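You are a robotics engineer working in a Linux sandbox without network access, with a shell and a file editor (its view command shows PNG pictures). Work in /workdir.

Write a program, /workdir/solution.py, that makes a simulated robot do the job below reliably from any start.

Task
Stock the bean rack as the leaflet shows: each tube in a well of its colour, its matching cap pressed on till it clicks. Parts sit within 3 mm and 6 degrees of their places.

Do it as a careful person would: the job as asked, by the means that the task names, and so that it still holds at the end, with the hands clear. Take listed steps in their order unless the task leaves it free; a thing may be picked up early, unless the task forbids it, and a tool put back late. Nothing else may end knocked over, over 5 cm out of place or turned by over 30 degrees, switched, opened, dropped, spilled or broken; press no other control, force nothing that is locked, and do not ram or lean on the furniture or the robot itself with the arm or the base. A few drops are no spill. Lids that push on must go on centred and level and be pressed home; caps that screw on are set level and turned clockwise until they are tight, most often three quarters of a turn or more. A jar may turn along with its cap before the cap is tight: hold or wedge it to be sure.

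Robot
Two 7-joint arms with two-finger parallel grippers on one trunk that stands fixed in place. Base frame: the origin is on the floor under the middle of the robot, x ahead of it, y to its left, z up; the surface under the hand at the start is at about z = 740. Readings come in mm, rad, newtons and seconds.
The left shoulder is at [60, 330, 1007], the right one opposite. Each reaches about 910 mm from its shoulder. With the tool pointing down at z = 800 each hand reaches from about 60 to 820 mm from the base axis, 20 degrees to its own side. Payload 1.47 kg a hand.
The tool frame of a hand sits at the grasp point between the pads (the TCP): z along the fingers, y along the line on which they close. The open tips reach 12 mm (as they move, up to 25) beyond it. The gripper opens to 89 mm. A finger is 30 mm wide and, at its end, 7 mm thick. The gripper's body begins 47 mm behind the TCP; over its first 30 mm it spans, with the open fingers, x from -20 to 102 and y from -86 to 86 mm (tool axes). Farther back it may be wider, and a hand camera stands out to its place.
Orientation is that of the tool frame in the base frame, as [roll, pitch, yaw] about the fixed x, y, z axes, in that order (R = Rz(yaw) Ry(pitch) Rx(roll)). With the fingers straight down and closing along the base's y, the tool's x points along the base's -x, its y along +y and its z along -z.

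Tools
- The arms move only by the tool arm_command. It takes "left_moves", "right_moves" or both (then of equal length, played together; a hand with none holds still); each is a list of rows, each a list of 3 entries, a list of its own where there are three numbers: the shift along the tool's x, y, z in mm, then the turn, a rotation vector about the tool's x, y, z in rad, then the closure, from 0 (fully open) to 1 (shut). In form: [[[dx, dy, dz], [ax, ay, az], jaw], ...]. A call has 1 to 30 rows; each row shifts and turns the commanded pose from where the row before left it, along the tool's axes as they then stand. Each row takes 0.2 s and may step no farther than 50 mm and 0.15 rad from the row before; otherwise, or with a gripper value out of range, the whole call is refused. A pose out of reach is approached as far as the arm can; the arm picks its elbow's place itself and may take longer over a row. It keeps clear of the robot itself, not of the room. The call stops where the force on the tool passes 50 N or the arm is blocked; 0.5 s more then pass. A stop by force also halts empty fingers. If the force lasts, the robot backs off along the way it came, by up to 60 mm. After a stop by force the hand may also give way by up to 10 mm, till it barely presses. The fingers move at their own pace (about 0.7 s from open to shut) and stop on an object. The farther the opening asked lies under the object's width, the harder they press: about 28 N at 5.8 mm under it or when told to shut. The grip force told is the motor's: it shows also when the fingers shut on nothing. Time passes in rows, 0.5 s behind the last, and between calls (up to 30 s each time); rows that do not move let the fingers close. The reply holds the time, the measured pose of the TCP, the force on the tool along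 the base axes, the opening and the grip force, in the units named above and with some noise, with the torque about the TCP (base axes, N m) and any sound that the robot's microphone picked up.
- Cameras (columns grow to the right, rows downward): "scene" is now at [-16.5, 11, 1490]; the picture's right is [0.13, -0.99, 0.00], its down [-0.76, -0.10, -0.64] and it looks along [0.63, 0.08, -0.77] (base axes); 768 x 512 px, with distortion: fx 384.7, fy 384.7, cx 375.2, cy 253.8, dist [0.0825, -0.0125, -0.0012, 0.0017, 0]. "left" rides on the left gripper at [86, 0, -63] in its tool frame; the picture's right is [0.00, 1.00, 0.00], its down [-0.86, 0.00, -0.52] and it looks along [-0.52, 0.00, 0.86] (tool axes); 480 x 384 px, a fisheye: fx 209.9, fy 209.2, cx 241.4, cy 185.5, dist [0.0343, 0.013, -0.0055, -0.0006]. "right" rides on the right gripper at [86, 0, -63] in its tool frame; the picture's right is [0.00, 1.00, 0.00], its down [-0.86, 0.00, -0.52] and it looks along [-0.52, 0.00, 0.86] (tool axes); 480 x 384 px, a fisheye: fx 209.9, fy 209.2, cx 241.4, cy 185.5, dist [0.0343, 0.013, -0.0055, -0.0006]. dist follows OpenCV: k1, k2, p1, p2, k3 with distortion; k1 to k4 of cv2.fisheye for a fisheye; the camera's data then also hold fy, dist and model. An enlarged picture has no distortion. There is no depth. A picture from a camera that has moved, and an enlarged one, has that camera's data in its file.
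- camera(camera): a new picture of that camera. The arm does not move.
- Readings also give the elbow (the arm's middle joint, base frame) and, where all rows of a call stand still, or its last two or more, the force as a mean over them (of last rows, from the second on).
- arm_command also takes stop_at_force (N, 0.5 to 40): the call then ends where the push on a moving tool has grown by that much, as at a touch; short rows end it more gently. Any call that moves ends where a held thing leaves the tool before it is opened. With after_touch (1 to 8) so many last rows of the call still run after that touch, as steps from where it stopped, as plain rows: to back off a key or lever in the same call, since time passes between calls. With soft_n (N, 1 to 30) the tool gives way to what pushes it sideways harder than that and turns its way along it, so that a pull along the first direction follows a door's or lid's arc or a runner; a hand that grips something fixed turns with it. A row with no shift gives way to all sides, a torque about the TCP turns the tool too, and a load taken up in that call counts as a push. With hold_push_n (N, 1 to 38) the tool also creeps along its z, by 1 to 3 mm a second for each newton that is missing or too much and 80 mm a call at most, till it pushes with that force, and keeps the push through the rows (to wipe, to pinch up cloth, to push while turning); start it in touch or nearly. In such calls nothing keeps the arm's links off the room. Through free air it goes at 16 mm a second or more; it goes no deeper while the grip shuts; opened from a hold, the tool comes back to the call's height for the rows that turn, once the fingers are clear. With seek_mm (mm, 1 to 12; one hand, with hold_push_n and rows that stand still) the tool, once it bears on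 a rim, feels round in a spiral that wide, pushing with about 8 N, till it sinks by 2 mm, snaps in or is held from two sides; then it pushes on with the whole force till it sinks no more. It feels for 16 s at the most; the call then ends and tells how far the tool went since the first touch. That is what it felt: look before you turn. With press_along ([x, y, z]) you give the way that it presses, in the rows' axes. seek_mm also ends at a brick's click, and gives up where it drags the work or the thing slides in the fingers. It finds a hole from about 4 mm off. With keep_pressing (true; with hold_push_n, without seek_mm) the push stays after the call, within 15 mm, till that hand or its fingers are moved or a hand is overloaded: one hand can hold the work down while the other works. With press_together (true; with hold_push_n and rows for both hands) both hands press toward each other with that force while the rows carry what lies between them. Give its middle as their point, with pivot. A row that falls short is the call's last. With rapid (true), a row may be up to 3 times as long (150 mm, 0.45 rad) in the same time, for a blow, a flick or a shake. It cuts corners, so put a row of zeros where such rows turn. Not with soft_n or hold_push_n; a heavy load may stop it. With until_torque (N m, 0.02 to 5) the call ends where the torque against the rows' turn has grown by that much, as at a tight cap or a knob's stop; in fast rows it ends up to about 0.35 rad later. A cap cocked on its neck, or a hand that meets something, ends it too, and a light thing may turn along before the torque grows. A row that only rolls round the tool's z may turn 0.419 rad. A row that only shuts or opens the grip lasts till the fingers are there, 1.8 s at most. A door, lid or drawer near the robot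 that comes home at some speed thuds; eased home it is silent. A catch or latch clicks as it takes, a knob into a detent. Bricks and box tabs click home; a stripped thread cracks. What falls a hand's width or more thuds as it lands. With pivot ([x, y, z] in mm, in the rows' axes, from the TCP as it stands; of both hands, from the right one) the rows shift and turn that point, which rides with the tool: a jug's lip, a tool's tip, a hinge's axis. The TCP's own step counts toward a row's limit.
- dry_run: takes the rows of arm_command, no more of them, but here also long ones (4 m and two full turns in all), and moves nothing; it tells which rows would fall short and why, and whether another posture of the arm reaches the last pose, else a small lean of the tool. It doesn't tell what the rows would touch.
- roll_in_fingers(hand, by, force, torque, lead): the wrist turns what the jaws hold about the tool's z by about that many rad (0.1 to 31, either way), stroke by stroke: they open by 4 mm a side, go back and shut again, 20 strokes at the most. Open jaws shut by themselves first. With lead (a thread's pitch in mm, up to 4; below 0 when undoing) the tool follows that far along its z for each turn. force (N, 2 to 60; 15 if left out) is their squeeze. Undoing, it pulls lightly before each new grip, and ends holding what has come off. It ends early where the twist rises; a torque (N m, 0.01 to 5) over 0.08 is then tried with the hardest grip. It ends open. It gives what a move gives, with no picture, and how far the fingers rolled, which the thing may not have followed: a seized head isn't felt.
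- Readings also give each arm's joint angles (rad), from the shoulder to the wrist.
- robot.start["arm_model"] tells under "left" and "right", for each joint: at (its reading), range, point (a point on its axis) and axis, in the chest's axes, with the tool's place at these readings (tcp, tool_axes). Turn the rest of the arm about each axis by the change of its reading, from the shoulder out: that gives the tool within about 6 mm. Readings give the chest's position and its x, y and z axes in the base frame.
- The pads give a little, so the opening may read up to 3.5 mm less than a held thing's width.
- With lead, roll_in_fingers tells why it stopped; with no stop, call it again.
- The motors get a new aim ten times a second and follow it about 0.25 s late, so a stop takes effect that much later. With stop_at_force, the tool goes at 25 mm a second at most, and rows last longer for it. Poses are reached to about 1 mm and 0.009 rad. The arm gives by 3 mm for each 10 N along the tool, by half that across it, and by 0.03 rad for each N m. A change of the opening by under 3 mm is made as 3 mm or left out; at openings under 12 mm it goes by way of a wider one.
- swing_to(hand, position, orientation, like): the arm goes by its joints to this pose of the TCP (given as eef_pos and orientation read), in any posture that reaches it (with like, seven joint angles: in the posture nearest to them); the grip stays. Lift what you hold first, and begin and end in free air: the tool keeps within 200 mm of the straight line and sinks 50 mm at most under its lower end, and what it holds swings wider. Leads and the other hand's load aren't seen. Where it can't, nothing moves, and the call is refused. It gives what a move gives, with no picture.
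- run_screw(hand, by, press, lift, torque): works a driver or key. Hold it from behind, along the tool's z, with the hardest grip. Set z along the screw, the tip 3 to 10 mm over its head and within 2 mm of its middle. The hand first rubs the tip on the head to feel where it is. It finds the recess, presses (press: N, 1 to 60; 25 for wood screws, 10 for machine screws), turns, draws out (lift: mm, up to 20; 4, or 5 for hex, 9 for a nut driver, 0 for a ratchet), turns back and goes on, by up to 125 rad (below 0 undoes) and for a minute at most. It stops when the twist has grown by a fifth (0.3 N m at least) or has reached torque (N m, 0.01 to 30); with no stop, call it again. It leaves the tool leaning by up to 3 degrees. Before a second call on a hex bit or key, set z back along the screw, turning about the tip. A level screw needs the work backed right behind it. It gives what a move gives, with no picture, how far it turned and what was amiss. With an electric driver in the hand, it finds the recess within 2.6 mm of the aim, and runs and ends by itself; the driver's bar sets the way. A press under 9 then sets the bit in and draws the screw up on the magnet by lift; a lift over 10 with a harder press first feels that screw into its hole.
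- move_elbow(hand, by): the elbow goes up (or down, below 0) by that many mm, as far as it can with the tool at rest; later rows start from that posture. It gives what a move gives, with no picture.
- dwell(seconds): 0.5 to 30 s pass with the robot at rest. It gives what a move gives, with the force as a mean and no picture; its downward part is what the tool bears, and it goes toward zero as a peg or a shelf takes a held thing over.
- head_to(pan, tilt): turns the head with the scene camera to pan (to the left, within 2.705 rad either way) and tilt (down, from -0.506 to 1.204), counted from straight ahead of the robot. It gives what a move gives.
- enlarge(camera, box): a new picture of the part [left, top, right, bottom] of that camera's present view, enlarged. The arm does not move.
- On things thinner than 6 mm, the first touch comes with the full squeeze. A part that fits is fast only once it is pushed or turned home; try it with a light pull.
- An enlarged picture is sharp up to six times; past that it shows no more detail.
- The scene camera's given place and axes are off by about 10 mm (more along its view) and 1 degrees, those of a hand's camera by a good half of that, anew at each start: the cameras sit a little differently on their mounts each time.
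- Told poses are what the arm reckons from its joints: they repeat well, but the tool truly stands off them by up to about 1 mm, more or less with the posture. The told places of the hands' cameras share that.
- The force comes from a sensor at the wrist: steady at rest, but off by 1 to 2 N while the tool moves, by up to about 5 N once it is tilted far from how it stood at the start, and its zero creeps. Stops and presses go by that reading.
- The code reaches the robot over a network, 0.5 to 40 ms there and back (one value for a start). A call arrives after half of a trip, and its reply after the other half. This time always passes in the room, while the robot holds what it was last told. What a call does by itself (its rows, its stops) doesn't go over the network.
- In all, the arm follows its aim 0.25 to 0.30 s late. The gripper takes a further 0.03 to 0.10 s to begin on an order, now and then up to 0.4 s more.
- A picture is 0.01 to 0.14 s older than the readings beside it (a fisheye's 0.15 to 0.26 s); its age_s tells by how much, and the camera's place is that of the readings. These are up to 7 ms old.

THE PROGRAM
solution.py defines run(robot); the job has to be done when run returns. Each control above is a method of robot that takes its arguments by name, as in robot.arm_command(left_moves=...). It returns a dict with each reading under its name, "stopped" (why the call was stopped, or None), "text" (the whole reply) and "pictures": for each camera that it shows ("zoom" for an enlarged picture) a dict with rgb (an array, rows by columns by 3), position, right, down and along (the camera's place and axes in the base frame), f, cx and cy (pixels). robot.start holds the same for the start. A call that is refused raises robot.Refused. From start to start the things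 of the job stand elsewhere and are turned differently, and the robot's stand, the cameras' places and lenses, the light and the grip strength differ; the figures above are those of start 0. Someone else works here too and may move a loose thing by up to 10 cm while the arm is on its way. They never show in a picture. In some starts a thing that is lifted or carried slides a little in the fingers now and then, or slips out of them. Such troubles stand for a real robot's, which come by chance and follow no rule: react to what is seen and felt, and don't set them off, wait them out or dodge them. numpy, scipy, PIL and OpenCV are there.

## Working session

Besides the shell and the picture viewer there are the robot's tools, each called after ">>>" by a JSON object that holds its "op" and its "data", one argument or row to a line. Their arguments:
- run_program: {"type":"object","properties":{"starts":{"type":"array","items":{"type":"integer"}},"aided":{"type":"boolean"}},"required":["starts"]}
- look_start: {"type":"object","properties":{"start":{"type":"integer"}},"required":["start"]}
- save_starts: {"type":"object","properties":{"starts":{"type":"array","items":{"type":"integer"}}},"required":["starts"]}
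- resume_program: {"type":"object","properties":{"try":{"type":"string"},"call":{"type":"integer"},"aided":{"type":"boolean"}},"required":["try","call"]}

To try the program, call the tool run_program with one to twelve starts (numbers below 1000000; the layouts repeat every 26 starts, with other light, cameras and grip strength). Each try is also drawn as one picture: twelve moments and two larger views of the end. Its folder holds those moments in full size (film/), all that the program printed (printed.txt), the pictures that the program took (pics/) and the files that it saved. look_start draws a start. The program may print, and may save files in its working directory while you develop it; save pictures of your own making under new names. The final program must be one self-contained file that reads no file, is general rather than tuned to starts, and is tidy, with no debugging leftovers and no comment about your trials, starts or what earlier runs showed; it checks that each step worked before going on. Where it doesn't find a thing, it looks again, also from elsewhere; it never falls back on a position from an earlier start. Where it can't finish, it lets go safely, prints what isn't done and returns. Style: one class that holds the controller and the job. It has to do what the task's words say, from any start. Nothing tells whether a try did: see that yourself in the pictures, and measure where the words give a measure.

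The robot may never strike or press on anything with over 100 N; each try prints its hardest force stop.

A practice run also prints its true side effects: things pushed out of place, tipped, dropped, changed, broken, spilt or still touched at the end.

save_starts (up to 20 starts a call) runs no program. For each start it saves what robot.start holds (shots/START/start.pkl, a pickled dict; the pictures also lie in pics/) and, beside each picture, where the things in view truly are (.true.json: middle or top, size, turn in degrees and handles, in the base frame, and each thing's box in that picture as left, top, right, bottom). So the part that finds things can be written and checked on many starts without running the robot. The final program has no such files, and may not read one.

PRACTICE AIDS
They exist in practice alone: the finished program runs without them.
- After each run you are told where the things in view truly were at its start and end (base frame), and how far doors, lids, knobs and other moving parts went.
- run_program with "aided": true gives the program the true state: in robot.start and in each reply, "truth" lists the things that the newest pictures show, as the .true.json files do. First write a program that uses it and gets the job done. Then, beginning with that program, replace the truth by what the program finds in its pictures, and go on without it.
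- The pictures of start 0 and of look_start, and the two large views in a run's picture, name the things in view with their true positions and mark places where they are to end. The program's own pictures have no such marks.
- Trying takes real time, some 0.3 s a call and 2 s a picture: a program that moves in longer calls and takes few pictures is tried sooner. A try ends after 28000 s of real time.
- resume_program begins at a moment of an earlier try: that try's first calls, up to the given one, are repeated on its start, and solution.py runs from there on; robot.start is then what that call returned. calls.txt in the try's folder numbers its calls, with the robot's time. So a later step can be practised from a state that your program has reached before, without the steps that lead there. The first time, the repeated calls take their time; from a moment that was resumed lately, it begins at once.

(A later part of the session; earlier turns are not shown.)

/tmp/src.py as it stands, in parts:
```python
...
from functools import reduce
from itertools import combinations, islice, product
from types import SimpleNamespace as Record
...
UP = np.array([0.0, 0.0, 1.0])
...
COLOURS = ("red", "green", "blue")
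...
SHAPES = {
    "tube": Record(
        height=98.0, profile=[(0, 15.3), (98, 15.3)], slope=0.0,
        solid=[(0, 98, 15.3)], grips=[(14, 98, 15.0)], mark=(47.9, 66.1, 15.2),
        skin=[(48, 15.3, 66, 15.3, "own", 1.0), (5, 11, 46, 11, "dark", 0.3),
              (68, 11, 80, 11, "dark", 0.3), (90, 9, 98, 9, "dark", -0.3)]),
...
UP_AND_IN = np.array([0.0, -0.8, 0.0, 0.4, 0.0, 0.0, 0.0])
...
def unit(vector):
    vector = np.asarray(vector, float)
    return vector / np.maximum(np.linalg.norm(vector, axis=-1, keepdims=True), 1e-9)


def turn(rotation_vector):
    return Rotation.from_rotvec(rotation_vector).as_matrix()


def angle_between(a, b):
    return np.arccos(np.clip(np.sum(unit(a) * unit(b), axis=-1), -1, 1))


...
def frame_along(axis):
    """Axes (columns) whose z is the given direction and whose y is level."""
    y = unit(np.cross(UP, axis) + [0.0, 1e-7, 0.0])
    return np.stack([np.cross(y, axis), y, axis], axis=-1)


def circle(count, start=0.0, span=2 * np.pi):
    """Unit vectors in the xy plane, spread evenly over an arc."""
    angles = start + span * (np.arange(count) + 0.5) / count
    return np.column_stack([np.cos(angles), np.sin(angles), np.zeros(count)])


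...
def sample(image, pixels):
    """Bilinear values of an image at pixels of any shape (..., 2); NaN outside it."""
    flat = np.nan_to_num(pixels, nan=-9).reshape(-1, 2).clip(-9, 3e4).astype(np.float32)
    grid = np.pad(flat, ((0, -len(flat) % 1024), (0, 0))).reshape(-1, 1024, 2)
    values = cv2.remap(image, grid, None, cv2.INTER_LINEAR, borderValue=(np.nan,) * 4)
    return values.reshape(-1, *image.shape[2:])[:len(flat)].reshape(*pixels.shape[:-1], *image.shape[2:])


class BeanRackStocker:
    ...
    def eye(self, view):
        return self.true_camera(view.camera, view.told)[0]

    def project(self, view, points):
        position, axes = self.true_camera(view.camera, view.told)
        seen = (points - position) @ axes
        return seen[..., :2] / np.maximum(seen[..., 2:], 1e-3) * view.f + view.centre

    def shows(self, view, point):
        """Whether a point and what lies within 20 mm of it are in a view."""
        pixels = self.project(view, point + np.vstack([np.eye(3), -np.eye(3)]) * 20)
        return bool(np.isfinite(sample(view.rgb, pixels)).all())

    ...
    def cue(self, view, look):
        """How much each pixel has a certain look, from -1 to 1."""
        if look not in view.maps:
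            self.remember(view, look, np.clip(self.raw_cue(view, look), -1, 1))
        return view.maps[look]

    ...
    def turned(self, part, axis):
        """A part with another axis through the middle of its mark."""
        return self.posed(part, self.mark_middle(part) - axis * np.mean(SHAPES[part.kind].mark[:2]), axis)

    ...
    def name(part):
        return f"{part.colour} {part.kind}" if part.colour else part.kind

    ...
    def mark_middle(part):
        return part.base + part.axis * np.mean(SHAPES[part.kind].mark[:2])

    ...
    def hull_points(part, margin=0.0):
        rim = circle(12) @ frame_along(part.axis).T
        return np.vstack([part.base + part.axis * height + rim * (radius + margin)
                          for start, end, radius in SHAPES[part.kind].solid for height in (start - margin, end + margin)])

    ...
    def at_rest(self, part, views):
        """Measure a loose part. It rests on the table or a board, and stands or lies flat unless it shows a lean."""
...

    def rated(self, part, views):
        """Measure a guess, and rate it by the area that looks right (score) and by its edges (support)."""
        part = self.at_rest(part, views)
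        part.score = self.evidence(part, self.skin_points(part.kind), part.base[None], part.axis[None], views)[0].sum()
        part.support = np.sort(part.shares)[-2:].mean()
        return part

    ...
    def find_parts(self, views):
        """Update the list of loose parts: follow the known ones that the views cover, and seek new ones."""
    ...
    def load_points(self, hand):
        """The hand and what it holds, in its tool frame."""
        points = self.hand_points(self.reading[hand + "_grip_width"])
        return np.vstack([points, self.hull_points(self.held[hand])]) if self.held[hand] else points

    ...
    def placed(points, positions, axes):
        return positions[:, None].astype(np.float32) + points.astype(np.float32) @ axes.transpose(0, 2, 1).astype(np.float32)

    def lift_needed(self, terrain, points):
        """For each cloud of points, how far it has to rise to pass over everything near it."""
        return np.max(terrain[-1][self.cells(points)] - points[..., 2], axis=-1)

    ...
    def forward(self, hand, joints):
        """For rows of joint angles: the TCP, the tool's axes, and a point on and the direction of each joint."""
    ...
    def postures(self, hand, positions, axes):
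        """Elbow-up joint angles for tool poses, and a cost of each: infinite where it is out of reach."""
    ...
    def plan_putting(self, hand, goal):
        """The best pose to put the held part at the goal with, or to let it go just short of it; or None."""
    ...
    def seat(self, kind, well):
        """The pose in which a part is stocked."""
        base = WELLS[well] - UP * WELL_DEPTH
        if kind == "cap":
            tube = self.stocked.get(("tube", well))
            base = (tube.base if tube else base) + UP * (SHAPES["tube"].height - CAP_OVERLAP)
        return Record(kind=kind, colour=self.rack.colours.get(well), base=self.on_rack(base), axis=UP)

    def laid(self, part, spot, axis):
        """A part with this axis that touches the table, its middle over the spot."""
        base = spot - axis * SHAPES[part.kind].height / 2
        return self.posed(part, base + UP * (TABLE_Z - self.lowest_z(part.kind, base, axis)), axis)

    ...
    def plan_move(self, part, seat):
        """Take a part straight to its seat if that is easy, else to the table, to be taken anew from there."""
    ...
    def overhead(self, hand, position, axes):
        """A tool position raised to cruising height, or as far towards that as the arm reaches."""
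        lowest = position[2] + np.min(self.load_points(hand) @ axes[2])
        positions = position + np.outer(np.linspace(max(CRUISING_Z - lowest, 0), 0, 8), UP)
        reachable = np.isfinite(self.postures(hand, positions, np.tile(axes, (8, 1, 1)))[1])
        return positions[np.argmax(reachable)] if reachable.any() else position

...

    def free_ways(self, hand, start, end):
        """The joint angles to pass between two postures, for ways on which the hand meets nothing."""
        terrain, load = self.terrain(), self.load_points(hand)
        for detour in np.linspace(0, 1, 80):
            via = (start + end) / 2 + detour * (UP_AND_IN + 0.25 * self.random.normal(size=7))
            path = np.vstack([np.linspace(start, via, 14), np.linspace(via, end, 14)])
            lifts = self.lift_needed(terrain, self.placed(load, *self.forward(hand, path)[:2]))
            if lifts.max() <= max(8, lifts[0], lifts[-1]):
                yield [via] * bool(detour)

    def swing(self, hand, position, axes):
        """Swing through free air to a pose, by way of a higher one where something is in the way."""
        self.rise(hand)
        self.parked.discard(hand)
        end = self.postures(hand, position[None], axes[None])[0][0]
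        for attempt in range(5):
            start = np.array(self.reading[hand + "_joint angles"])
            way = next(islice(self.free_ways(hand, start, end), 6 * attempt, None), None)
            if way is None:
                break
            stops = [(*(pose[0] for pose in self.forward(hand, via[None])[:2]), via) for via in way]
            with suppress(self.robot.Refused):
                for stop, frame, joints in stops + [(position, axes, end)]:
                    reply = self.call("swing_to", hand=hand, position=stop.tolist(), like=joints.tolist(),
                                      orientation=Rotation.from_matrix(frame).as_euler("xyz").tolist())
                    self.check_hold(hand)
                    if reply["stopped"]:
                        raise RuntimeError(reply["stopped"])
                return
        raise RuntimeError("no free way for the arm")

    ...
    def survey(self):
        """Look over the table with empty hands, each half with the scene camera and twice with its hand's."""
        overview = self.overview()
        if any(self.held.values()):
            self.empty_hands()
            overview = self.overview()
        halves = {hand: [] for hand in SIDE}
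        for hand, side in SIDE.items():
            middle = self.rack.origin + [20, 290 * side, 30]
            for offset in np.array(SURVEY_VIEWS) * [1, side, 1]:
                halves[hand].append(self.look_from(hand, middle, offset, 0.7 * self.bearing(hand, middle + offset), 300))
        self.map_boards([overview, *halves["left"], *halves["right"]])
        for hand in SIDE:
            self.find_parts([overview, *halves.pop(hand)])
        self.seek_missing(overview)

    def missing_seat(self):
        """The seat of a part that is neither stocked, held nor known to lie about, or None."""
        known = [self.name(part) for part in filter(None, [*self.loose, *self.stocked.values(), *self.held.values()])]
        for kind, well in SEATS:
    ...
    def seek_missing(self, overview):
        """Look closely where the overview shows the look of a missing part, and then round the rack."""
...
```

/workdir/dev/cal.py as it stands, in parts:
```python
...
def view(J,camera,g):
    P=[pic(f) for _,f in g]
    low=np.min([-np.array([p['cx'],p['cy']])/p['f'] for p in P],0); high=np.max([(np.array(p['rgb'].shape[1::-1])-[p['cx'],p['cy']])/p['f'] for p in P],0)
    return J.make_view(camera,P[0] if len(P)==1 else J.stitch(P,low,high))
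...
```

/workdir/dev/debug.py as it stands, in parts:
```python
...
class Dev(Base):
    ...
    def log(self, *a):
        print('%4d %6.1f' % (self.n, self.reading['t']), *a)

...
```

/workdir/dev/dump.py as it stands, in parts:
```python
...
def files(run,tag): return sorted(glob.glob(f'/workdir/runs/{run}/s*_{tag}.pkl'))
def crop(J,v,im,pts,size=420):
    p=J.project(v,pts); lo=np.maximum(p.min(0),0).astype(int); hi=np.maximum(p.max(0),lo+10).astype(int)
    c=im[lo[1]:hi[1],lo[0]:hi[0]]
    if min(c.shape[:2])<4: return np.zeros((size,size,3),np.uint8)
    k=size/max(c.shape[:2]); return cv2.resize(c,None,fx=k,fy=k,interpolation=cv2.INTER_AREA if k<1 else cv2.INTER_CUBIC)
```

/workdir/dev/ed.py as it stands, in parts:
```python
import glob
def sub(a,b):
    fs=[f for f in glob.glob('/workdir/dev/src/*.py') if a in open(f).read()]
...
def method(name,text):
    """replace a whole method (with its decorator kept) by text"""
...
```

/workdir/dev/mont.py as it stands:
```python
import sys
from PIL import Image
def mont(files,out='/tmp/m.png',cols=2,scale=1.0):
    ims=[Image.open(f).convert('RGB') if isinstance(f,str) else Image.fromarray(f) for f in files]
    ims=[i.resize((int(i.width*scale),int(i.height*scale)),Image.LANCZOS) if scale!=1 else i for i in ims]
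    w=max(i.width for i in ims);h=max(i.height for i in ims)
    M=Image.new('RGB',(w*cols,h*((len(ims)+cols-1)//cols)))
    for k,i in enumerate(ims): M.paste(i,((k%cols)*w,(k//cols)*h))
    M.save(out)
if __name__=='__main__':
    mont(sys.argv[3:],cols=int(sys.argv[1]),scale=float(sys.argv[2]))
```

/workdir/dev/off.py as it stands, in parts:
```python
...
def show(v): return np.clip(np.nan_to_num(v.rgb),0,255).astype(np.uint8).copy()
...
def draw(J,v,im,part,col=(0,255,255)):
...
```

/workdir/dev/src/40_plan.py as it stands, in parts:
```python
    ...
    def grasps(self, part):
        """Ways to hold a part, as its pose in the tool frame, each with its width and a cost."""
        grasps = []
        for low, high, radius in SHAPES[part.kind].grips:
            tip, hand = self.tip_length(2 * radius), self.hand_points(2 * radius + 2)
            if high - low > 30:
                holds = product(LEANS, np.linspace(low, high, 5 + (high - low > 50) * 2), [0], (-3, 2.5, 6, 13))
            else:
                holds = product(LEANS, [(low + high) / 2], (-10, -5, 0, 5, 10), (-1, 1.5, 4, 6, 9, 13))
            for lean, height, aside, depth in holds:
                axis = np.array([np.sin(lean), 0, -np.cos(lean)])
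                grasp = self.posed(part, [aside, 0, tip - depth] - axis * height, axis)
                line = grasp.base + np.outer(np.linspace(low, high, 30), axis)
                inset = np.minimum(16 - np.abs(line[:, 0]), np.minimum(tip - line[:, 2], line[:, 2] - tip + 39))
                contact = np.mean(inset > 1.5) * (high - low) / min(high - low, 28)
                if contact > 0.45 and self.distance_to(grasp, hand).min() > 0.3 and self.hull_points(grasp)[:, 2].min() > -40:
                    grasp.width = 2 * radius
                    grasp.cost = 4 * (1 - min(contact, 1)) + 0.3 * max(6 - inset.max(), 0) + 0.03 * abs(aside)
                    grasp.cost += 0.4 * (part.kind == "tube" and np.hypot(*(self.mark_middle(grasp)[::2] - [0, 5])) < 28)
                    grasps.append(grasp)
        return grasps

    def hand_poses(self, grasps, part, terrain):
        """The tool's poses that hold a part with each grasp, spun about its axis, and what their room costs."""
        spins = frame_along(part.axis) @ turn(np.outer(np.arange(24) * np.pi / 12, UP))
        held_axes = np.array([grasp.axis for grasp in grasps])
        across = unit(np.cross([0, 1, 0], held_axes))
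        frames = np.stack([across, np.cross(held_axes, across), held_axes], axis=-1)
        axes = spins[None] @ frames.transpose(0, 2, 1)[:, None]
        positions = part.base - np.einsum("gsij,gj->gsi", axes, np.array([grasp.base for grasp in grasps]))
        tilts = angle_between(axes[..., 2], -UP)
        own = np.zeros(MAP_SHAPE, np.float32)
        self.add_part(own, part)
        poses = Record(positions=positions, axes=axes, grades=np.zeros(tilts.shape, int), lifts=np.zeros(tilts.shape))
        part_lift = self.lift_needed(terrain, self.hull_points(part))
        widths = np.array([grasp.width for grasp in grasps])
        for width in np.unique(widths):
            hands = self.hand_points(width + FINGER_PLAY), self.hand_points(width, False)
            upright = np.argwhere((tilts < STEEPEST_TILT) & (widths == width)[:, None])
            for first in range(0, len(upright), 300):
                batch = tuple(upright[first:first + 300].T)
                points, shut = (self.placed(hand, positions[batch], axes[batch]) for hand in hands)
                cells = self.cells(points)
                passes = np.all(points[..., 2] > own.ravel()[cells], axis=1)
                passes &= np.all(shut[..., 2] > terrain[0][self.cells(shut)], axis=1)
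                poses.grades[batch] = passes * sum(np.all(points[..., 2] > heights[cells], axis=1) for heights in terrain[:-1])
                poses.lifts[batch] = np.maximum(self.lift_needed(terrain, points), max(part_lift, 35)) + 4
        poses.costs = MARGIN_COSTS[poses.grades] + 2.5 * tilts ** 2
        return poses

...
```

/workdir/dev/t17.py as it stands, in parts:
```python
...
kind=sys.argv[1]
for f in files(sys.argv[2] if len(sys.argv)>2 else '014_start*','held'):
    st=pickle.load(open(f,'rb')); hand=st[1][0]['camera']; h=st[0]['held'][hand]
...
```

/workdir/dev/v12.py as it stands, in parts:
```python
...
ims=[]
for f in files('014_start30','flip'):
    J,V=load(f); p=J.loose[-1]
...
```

View /tmp/m.png

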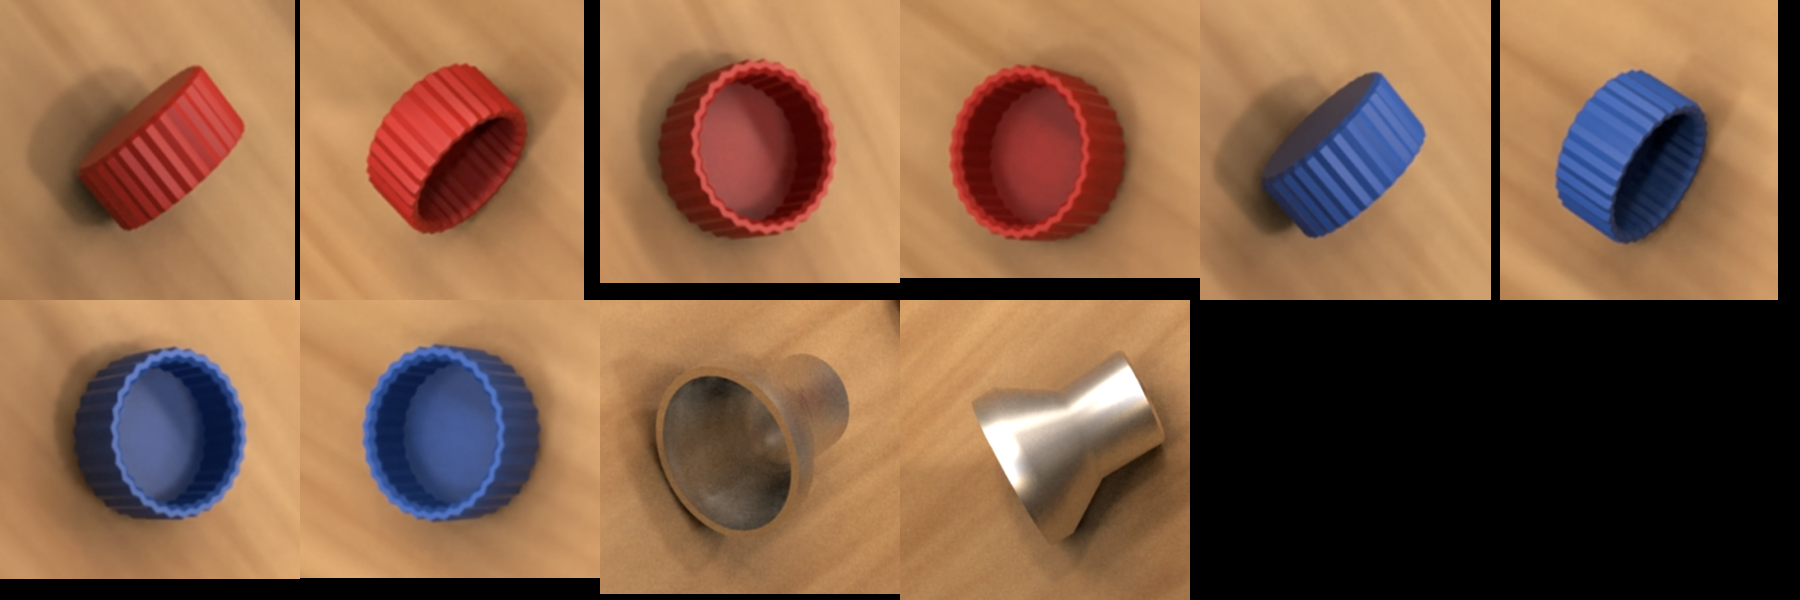

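```bash
cd /workdir/dev && python3 - <<'EOF'
from ed import *
sub('''    def rated(self, part, views):
        """Measure a guess, and rate it by the area that looks right (score) and by its edges (support)."""
        part = self.at_rest(part, views)
''','''    def wrong_way_round(self, cap, view):
        """Above 0 if a view shows a cap's hollow, dark inside its far rim, as its top, or its top as its hollow."""
        sight = unit(self.eye(view) - self.mark_middle(cap))
        facing = sight @ cap.axis
        if abs(facing) < 0.2 or not self.shows(view, self.mark_middle(cap)):
            return 0.0
        away = unit(cap.axis * facing - sight)
        arc = circle(15, -0.9, 1.8) @ [away, np.cross(cap.axis, away), cap.axis]
        face = cap.base + cap.axis * SHAPES["cap"].height * (facing > 0)
        pixels = self.project(view, face + np.multiply.outer([12.0, 13.5, 16.0, 16.6, 17.2], arc))
        levels = np.median(sample(view.rgb, pixels)[..., COLOURS.index(cap.colour)], axis=1)
        return np.clip(0.72 - levels[:2].mean() / levels[2:].max(), -0.2, 0.2) * facing

    def rated(self, part, views):
        """Measure a guess, and rate it by the area that looks right (score) and by its edges (support)."""
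        part = self.at_rest(part, views)
        if part.kind == "cap" and sum(self.wrong_way_round(part, view) * share for view, share in zip(views, part.shares)) > 0:
            part = self.at_rest(self.turned(part, -part.axis), views)
''')
method('free_ways','''
    def free_ways(self, hand, start, end):
        """The joint angles to pass between two postures, for ways on which the hand meets nothing."""
        terrain, load = self.terrain(), self.load_points(hand)
        for detour, shares in product(np.linspace(0, 1, 60), ([0.5], [0.05, 0.95])):
            aside = detour * (UP_AND_IN + 0.25 * self.random.normal(size=7))
            vias = [start + share * (end - start) + aside for share in shares if detour]
            path = np.vstack([np.linspace(first, last, 20) for first, last in pairwise([start, *vias, end])])
            lifts = self.lift_needed(terrain, self.placed(load, *self.forward(hand, path)[:2]))
            if lifts.max() <= max(8, lifts[0], lifts[-1]):
                yield vias
''')
sub('from itertools import combinations, islice, product','from itertools import combinations, islice, pairwise, product')
sub('''        self.seek_missing(overview)
''','''        self.seek_missing(overview)
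        for cap in self.loose:
            if cap.kind == "cap" and abs(cap.axis[2]) > 0.99:
                self.collars = [collar for collar in self.collars if np.linalg.norm(collar - cap.base[:2]) > 34]
''')
EOF
cat > t19.py <<'EOF'
from dump import *
import off
off.np=np
def ratio(J,cap,v):
    sight = unit(J.eye(v) - J.mark_middle(cap)); facing = sight @ cap.axis
    if abs(facing) < 0.2 or not J.shows(v, J.mark_middle(cap)): return None
    away = unit(cap.axis * facing - sight)
    arc = circle(15, -0.9, 1.8) @ [away, np.cross(cap.axis, away), cap.axis]
    face = cap.base + cap.axis * 17 * (facing > 0)
    pixels = J.project(v, face + np.multiply.outer([12.0, 13.5, 16.0, 16.6, 17.2], arc))
    l = np.median(sample(v.rgb, pixels)[..., COLOURS.index(cap.colour)], axis=1)
    return round(float(l[:2].mean()/l[2:].max()),2),round(float(facing),2)
for f in files('014_start30','flip')[:4]:
    J,V=load(f); p=J.loose[-1]; print(J.name(p),[ratio(J,p,v) for v in V])
R=[];W=0
for f in files('014_start*','inspect')+[files(r,'survey')[0] for r in ['014_start%d'%s for s in (3,6,9,11,12)]]:
    if 'start30' in f: continue
    J,V=load(f)
    for p in J.loose:
        if p.kind=='cap':
            rs=[r for v in V if (r:=ratio(J,p,v))]
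            if len(rs)>1:
                R+=[r[0] for r in rs]
                if sum(J.wrong_way_round(p,v) for v in V)>-0.05: print(f[14:],J.name(p),p.base,rs)
print(len(R),np.percentile(R,[0,1,5,25,50,100]))
J,_=load('/workdir/runs/014_start6/s0752_fail.pkl'); hand='left'
goal=J.laid(J.held[hand],np.array([420,-80,740.]),np.array([-1.,0,0]))
put=J.plan_putting(hand,goal); pos=J.overhead(hand,put.position+UP*put.lift,put.axes)
start=np.array(J.reading[hand+'_joint angles']); end=J.postures(hand,pos[None],put.axes[None])[0][0]
print([len(w) for w in J.free_ways(hand,start,end)])
EOF
python3 t19.py
```

```text
red cap [None, (1.11, -0.46)]
red cap [(0.37, -0.87), (0.78, -0.87)]
blue cap [(1.06, 0.22), (0.93, -0.45)]
blue cap [(0.53, -0.85), (0.52, -0.87)]
228 [nan nan nan nan nan nan]
[2, 2, 2, 2, 2, 2, 2, 2, 2, 2, 2, 1, 2, 1, 2, 1, 1, 2, 1, 2, 2, 2, 2]
```

```bash
cd /workdir/dev && cat > t19.py <<'EOF'
from dump import *
def ratio(J,cap,v):
    sight = unit(J.eye(v) - J.mark_middle(cap)); facing = sight @ cap.axis
    if abs(facing) < 0.2 or not J.shows(v, J.mark_middle(cap)): return None
    face = cap.base + cap.axis * 17 * (facing > 0)
    pixels = J.project(v, face + np.multiply.outer(np.linspace(11,17,13), circle(32)@frame_along(cap.axis).T))
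    own=np.nan_to_num(sample(J.cue(v,cap.colour),pixels))>0.3
    l = np.log(np.nan_to_num(sample(v.rgb, pixels).mean(axis=-1))+10)
    c=np.where(own,l,0)[8:].max(0)-l[:9].min(0)
    return np.percentile(c,[50,70]).round(2).tolist(),round(float(facing),2),v.camera
for f in files('014_start30','flip')[:4]:
    J,V=load(f); p=J.loose[-1]; print(J.name(p),[ratio(J,p,v) for v in V])
for f in files('014_start30','overview')[-1:]:
    J,V=load(f)
    for p in J.loose:
        if p.kind=='cap': print('scene',p.axis,ratio(J,p,V[0]))
R=[]
for f in files('014_start*','inspect')+[files(r,'survey')[0] for r in ['014_start%d'%s for s in (3,6,9,11,12)]]:
    if 'start30' in f: continue
    J,V=load(f)
    for p in J.loose:
        if p.kind=='cap':
            rs=[r for v in V if (r:=ratio(J,p,v))]
            if len(rs)>1:
                R+=[r[0] for r in rs]
                if max(r[0][1] for r in rs)>0.25: print(f[14:],J.name(p),p.base,rs)
print(len(R),np.percentile(R,[50,90,95,99,100],axis=0))
EOF
python3 t19.py
```

```text
red cap [None, ([0.06, 0.32], -0.46, 'right')]
red cap [([1.27, 1.36], -0.87, 'right'), ([0.17, 0.39], -0.87, 'right')]
blue cap [([-4.22, 0.1], 0.22, 'right'), ([0.04, 0.11], -0.45, 'right')]
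blue cap [([0.2, 0.29], -0.85, 'right'), ([0.39, 0.72], -0.87, 'right')]
scene [-0.  0. -1.] ([0.37, 1.17], -0.9, 'scene')
scene [0. 0. 1.] ([0.04, 0.05], 0.7, 'scene')
scene [-0. -0. -1.] ([0.66, 1.12], -0.89, 'scene')
scene [-0.03 -0.45  0.89] ([0.01, 0.12], 0.45, 'scene')
scene [0.   0.52 0.86] ([0.02, 0.07], 0.8, 'scene')
scene [0.05 0.44 0.9 ] ([0.0, 0.01], 0.75, 'scene')
scene [-0.  0.  1.] ([0.01, 0.01], 0.68, 'scene')
014_start11/s0099_survey.pkl green cap [ 729.67 -331.82  750.  ] [([0.11, 0.28], 0.73, 'right'), ([0.02, 0.06], 0.89, 'right')]
014_start11/s0099_survey.pkl green cap [ 659.5  -331.17  750.  ] [([0.07, 0.26], 0.75, 'right'), ([0.03, 0.06], 0.91, 'right')]
228 [[0.01 0.02]
 [0.07 0.15]
 [0.15 0.2 ]
 [0.17 0.24]
 [0.22 0.28]]
```

```bash
cd /workdir/dev && python3 - <<'EOF'
s=open('t19.py').read()
a=s.index("    pixels = J.project"); b=s.index("for f in files('014_start30','flip')")
s=s[:a]+'''    pixels = J.project(v, face + np.multiply.outer(np.linspace(4,14.5,8), circle(40)@frame_along(cap.axis).T))
    l = np.log(np.nan_to_num(sample(v.rgb, pixels).mean(axis=-1))+5)
    return [round(float(np.subtract(*np.percentile(l,[90,10]))),2),round(float(np.percentile(np.abs(np.diff(l,axis=0)),85))*3,2)],round(float(facing),2),v.camera
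'''+s[b:]
s=s.replace("max(r[0][1] for r in rs)>0.25","max(max(r[0]) for r in rs)>0.2")
open('t19.py','w').write(s)
EOF
python3 t19.py
cat > v12.py <<'EOF'
from dump import *
import off; off.DOT=1
ims=[]
for f in files('014_start30','flip')[:4]:
    J,V=load(f); p=J.loose[-1]; p=J.at_rest(p,V); print(p.base,p.axis,p.shares)
    for v in V:
        im=show(v); off.DOT=0; draw(J,v,im,p); ims.append(crop(J,v,im,J.hull_points(p,5),400))
mont(ims,cols=4)
EOF
python3 v12.py
```

```text
red cap [None, ([0.68, 0.69], -0.46, 'right')]
red cap [([1.32, 0.84], -0.87, 'right'), ([0.84, 0.62], -0.87, 'right')]
blue cap [([0.18, 0.08], 0.22, 'right'), ([0.82, 0.82], -0.45, 'right')]
blue cap [([1.2, 0.86], -0.85, 'right'), ([0.82, 0.67], -0.87, 'right')]
scene [-0.  0. -1.] ([1.26, 1.12], -0.9, 'scene')
scene [0. 0. 1.] ([0.03, 0.06], 0.7, 'scene')
scene [-0. -0. -1.] ([1.22, 0.91], -0.89, 'scene')
scene [-0.03 -0.45  0.89] ([0.04, 0.07], 0.45, 'scene')
scene [0.   0.52 0.86] ([0.03, 0.05], 0.8, 'scene')
scene [0.05 0.44 0.9 ] ([0.02, 0.04], 0.75, 'scene')
scene [-0.  0.  1.] ([0.04, 0.05], 0.68, 'scene')
228 [[0.04 0.05]
 [0.11 0.09]
 [0.13 0.1 ]
 [0.16 0.11]
 [0.18 0.12]]
[351.9   -8.95 758.  ] [0.02 1.   0.  ] [0.83 0.72]
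[347.87   1.26 757.  ] [-0. -0. -1.] [1. 1.]
[ 348.53 -117.18  758.  ] [0.02 1.   0.  ] [0.52 0.72]
[ 352.43 -109.21  757.  ] [-0. -0. -1.] [0.95 0.99]
```

View /tmp/m.png

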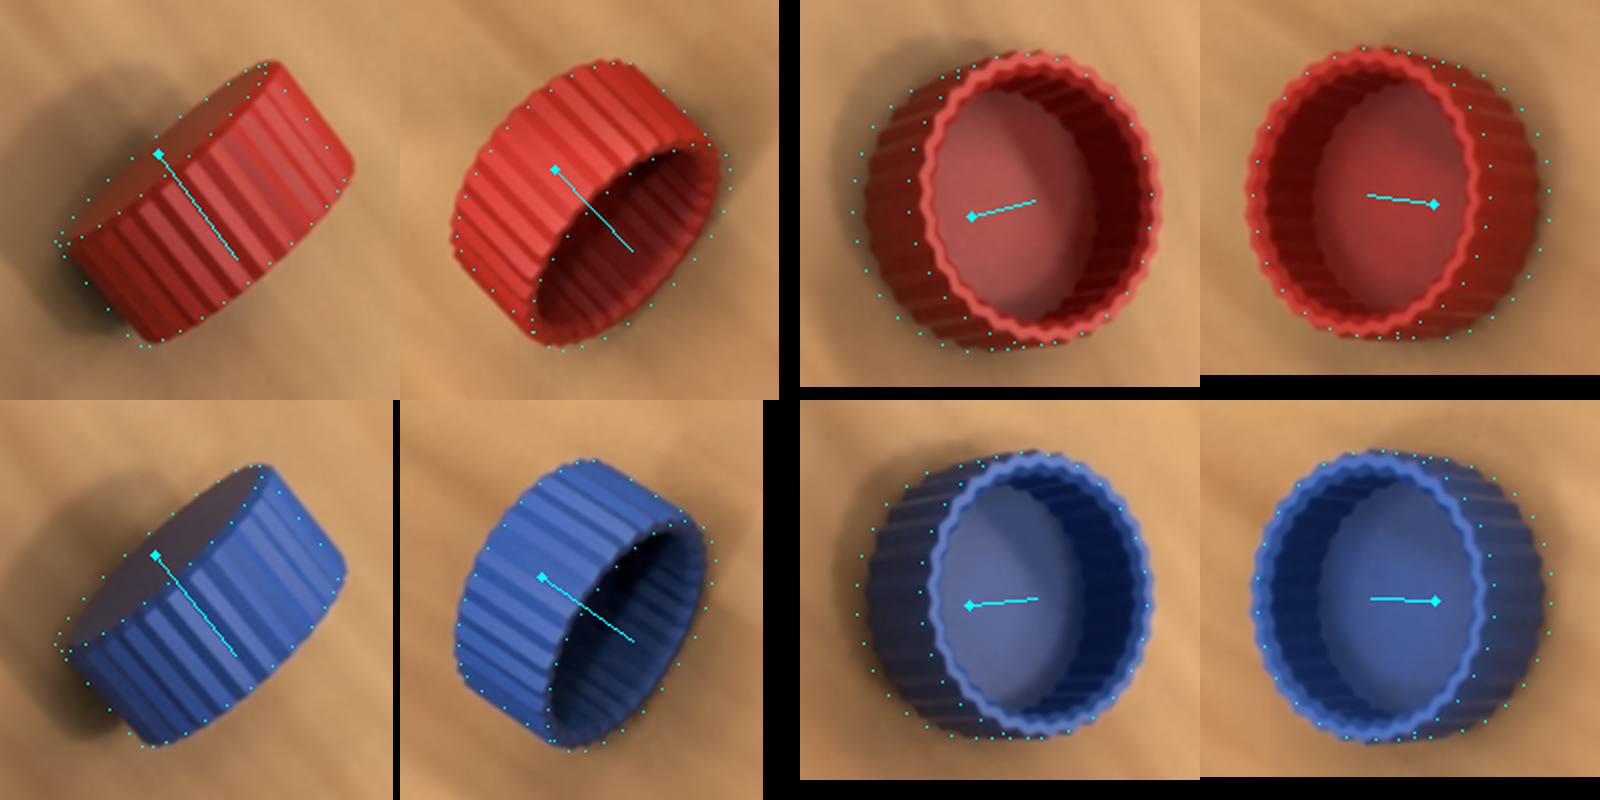

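```bash
cd /workdir/dev && python3 - <<'EOF'
from ed import *
method('wrong_way_round','''
    def wrong_way_round(self, cap, view):
        """Above 0 if a view shows a cap's unevenly shaded hollow as its top, or its even top as its hollow."""
        facing = unit(self.eye(view) - self.mark_middle(cap)) @ cap.axis
        if abs(facing) < 0.2 or not self.shows(view, self.mark_middle(cap)):
            return 0.0
        face = cap.base + cap.axis * SHAPES["cap"].height * (facing > 0)
        points = face + np.multiply.outer(np.linspace(4, 14.5, 8), circle(40) @ frame_along(cap.axis).T)
        light = np.log(np.nan_to_num(sample(view.rgb, self.project(view, points))).mean(axis=-1) + 5)
        return min(np.percentile(np.abs(np.diff(light, axis=0)), 85) - 0.1, 0.04) * facing
''')
sub('''        spins = frame_along(part.axis) @ turn(np.outer(np.arange(24) * np.pi / 12, UP))''',
'''        spins = frame_along(part.axis) @ turn(np.outer(np.radians(range(0, 360, 15 if abs(part.axis[2]) > 0.5 else 5)), UP))''')
sub('(-3, 2.5, 6, 13)','(-3, 2.2, 6, 13)')
EOF
cat > t18.py <<'EOF'
from dump import *
J,_=load('/workdir/runs/014_start9/s0961_fail.pkl')
p=[p for p in J.loose if J.name(p)=='red tube'][0]
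for x in (846,860,870,880,890):
    p.base[0]=x; t=time.time(); pl=J.plan_move(p,J.seat('tube',6)); print(x,pl and (pl.cost,pl.grasp.base,pl.grasp.axis,np.degrees(angle_between(pl.axes[:,2],-UP)),pl.goal.base),time.time()-t)
for f in files('014_start30','flip')[:4]:
    J,V=load(f); was=J.loose[-1]; J.loose=[]; J.find_parts(V); print(was.axis,[(J.name(p),p.base.round(),p.axis.round(2)) for p in J.loose])
J,V=load(files('014_start30','survey')[-1]); J.loose=[]; J.find_parts(V[2:]); J.find_parts(V[:2])
for p in J.loose:
    if p.kind in('cap','funnel'):
        pl=J.plan_move(p,J.seat(p.kind,0 if p.kind=='cap' else 8)); print(J.name(p),p.base.round(),p.axis,pl and (round(pl.cost,1),pl.goal.axis))
J,V=load('/workdir/runs/014_start6/s1167_inspect.pkl'); J.find_parts(V); print([(p.base,p.axis,p.shares) for p in J.loose]);J.loose=[]; J.find_parts(V); print([(p.base,p.axis,p.shares) for p in J.loose])
J,V=load(files('014_start30','flip')[4]); J.loose=[]; J.find_parts(V); print([(J.name(p),p.base,p.axis,p.shares) for p in J.loose])
EOF
python3 t18.py
```

```text
846 None 4.254893779754639
860 None 4.368106842041016
870 None 4.316241264343262
880 None 4.34350323677063
890 None 4.440303325653076
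[0. 1. 0.] [('red cap', array([352.,  -9., 758.]), array([0.02, 1.  , 0.  ]))]
[-0. -0. -1.] [('red cap', array([348.,   1., 757.]), array([-0., -0., -1.]))]
[0. 1. 0.] [('red cap', array([347.,   0., 757.]), array([-0., -0., -1.])), ('blue cap', array([ 349., -117.,  758.]), array([0.02, 1.  , 0.  ]))]
[-0. -0. -1.] [('blue cap', array([ 352., -109.,  757.]), array([-0., -0., -1.])), ('red cap', array([347.,   1., 757.]), array([-0.,  0., -1.]))]
[(array([ 489.01, -200.23,  754.51]), array([-0.97,  0.03,  0.25]), array([0.85, 0.58]))]
[]
[('red cap', array([348.76,   0.56, 757.  ]), array([ 0.,  0., -1.]), array([1.  , 0.71]))]
```

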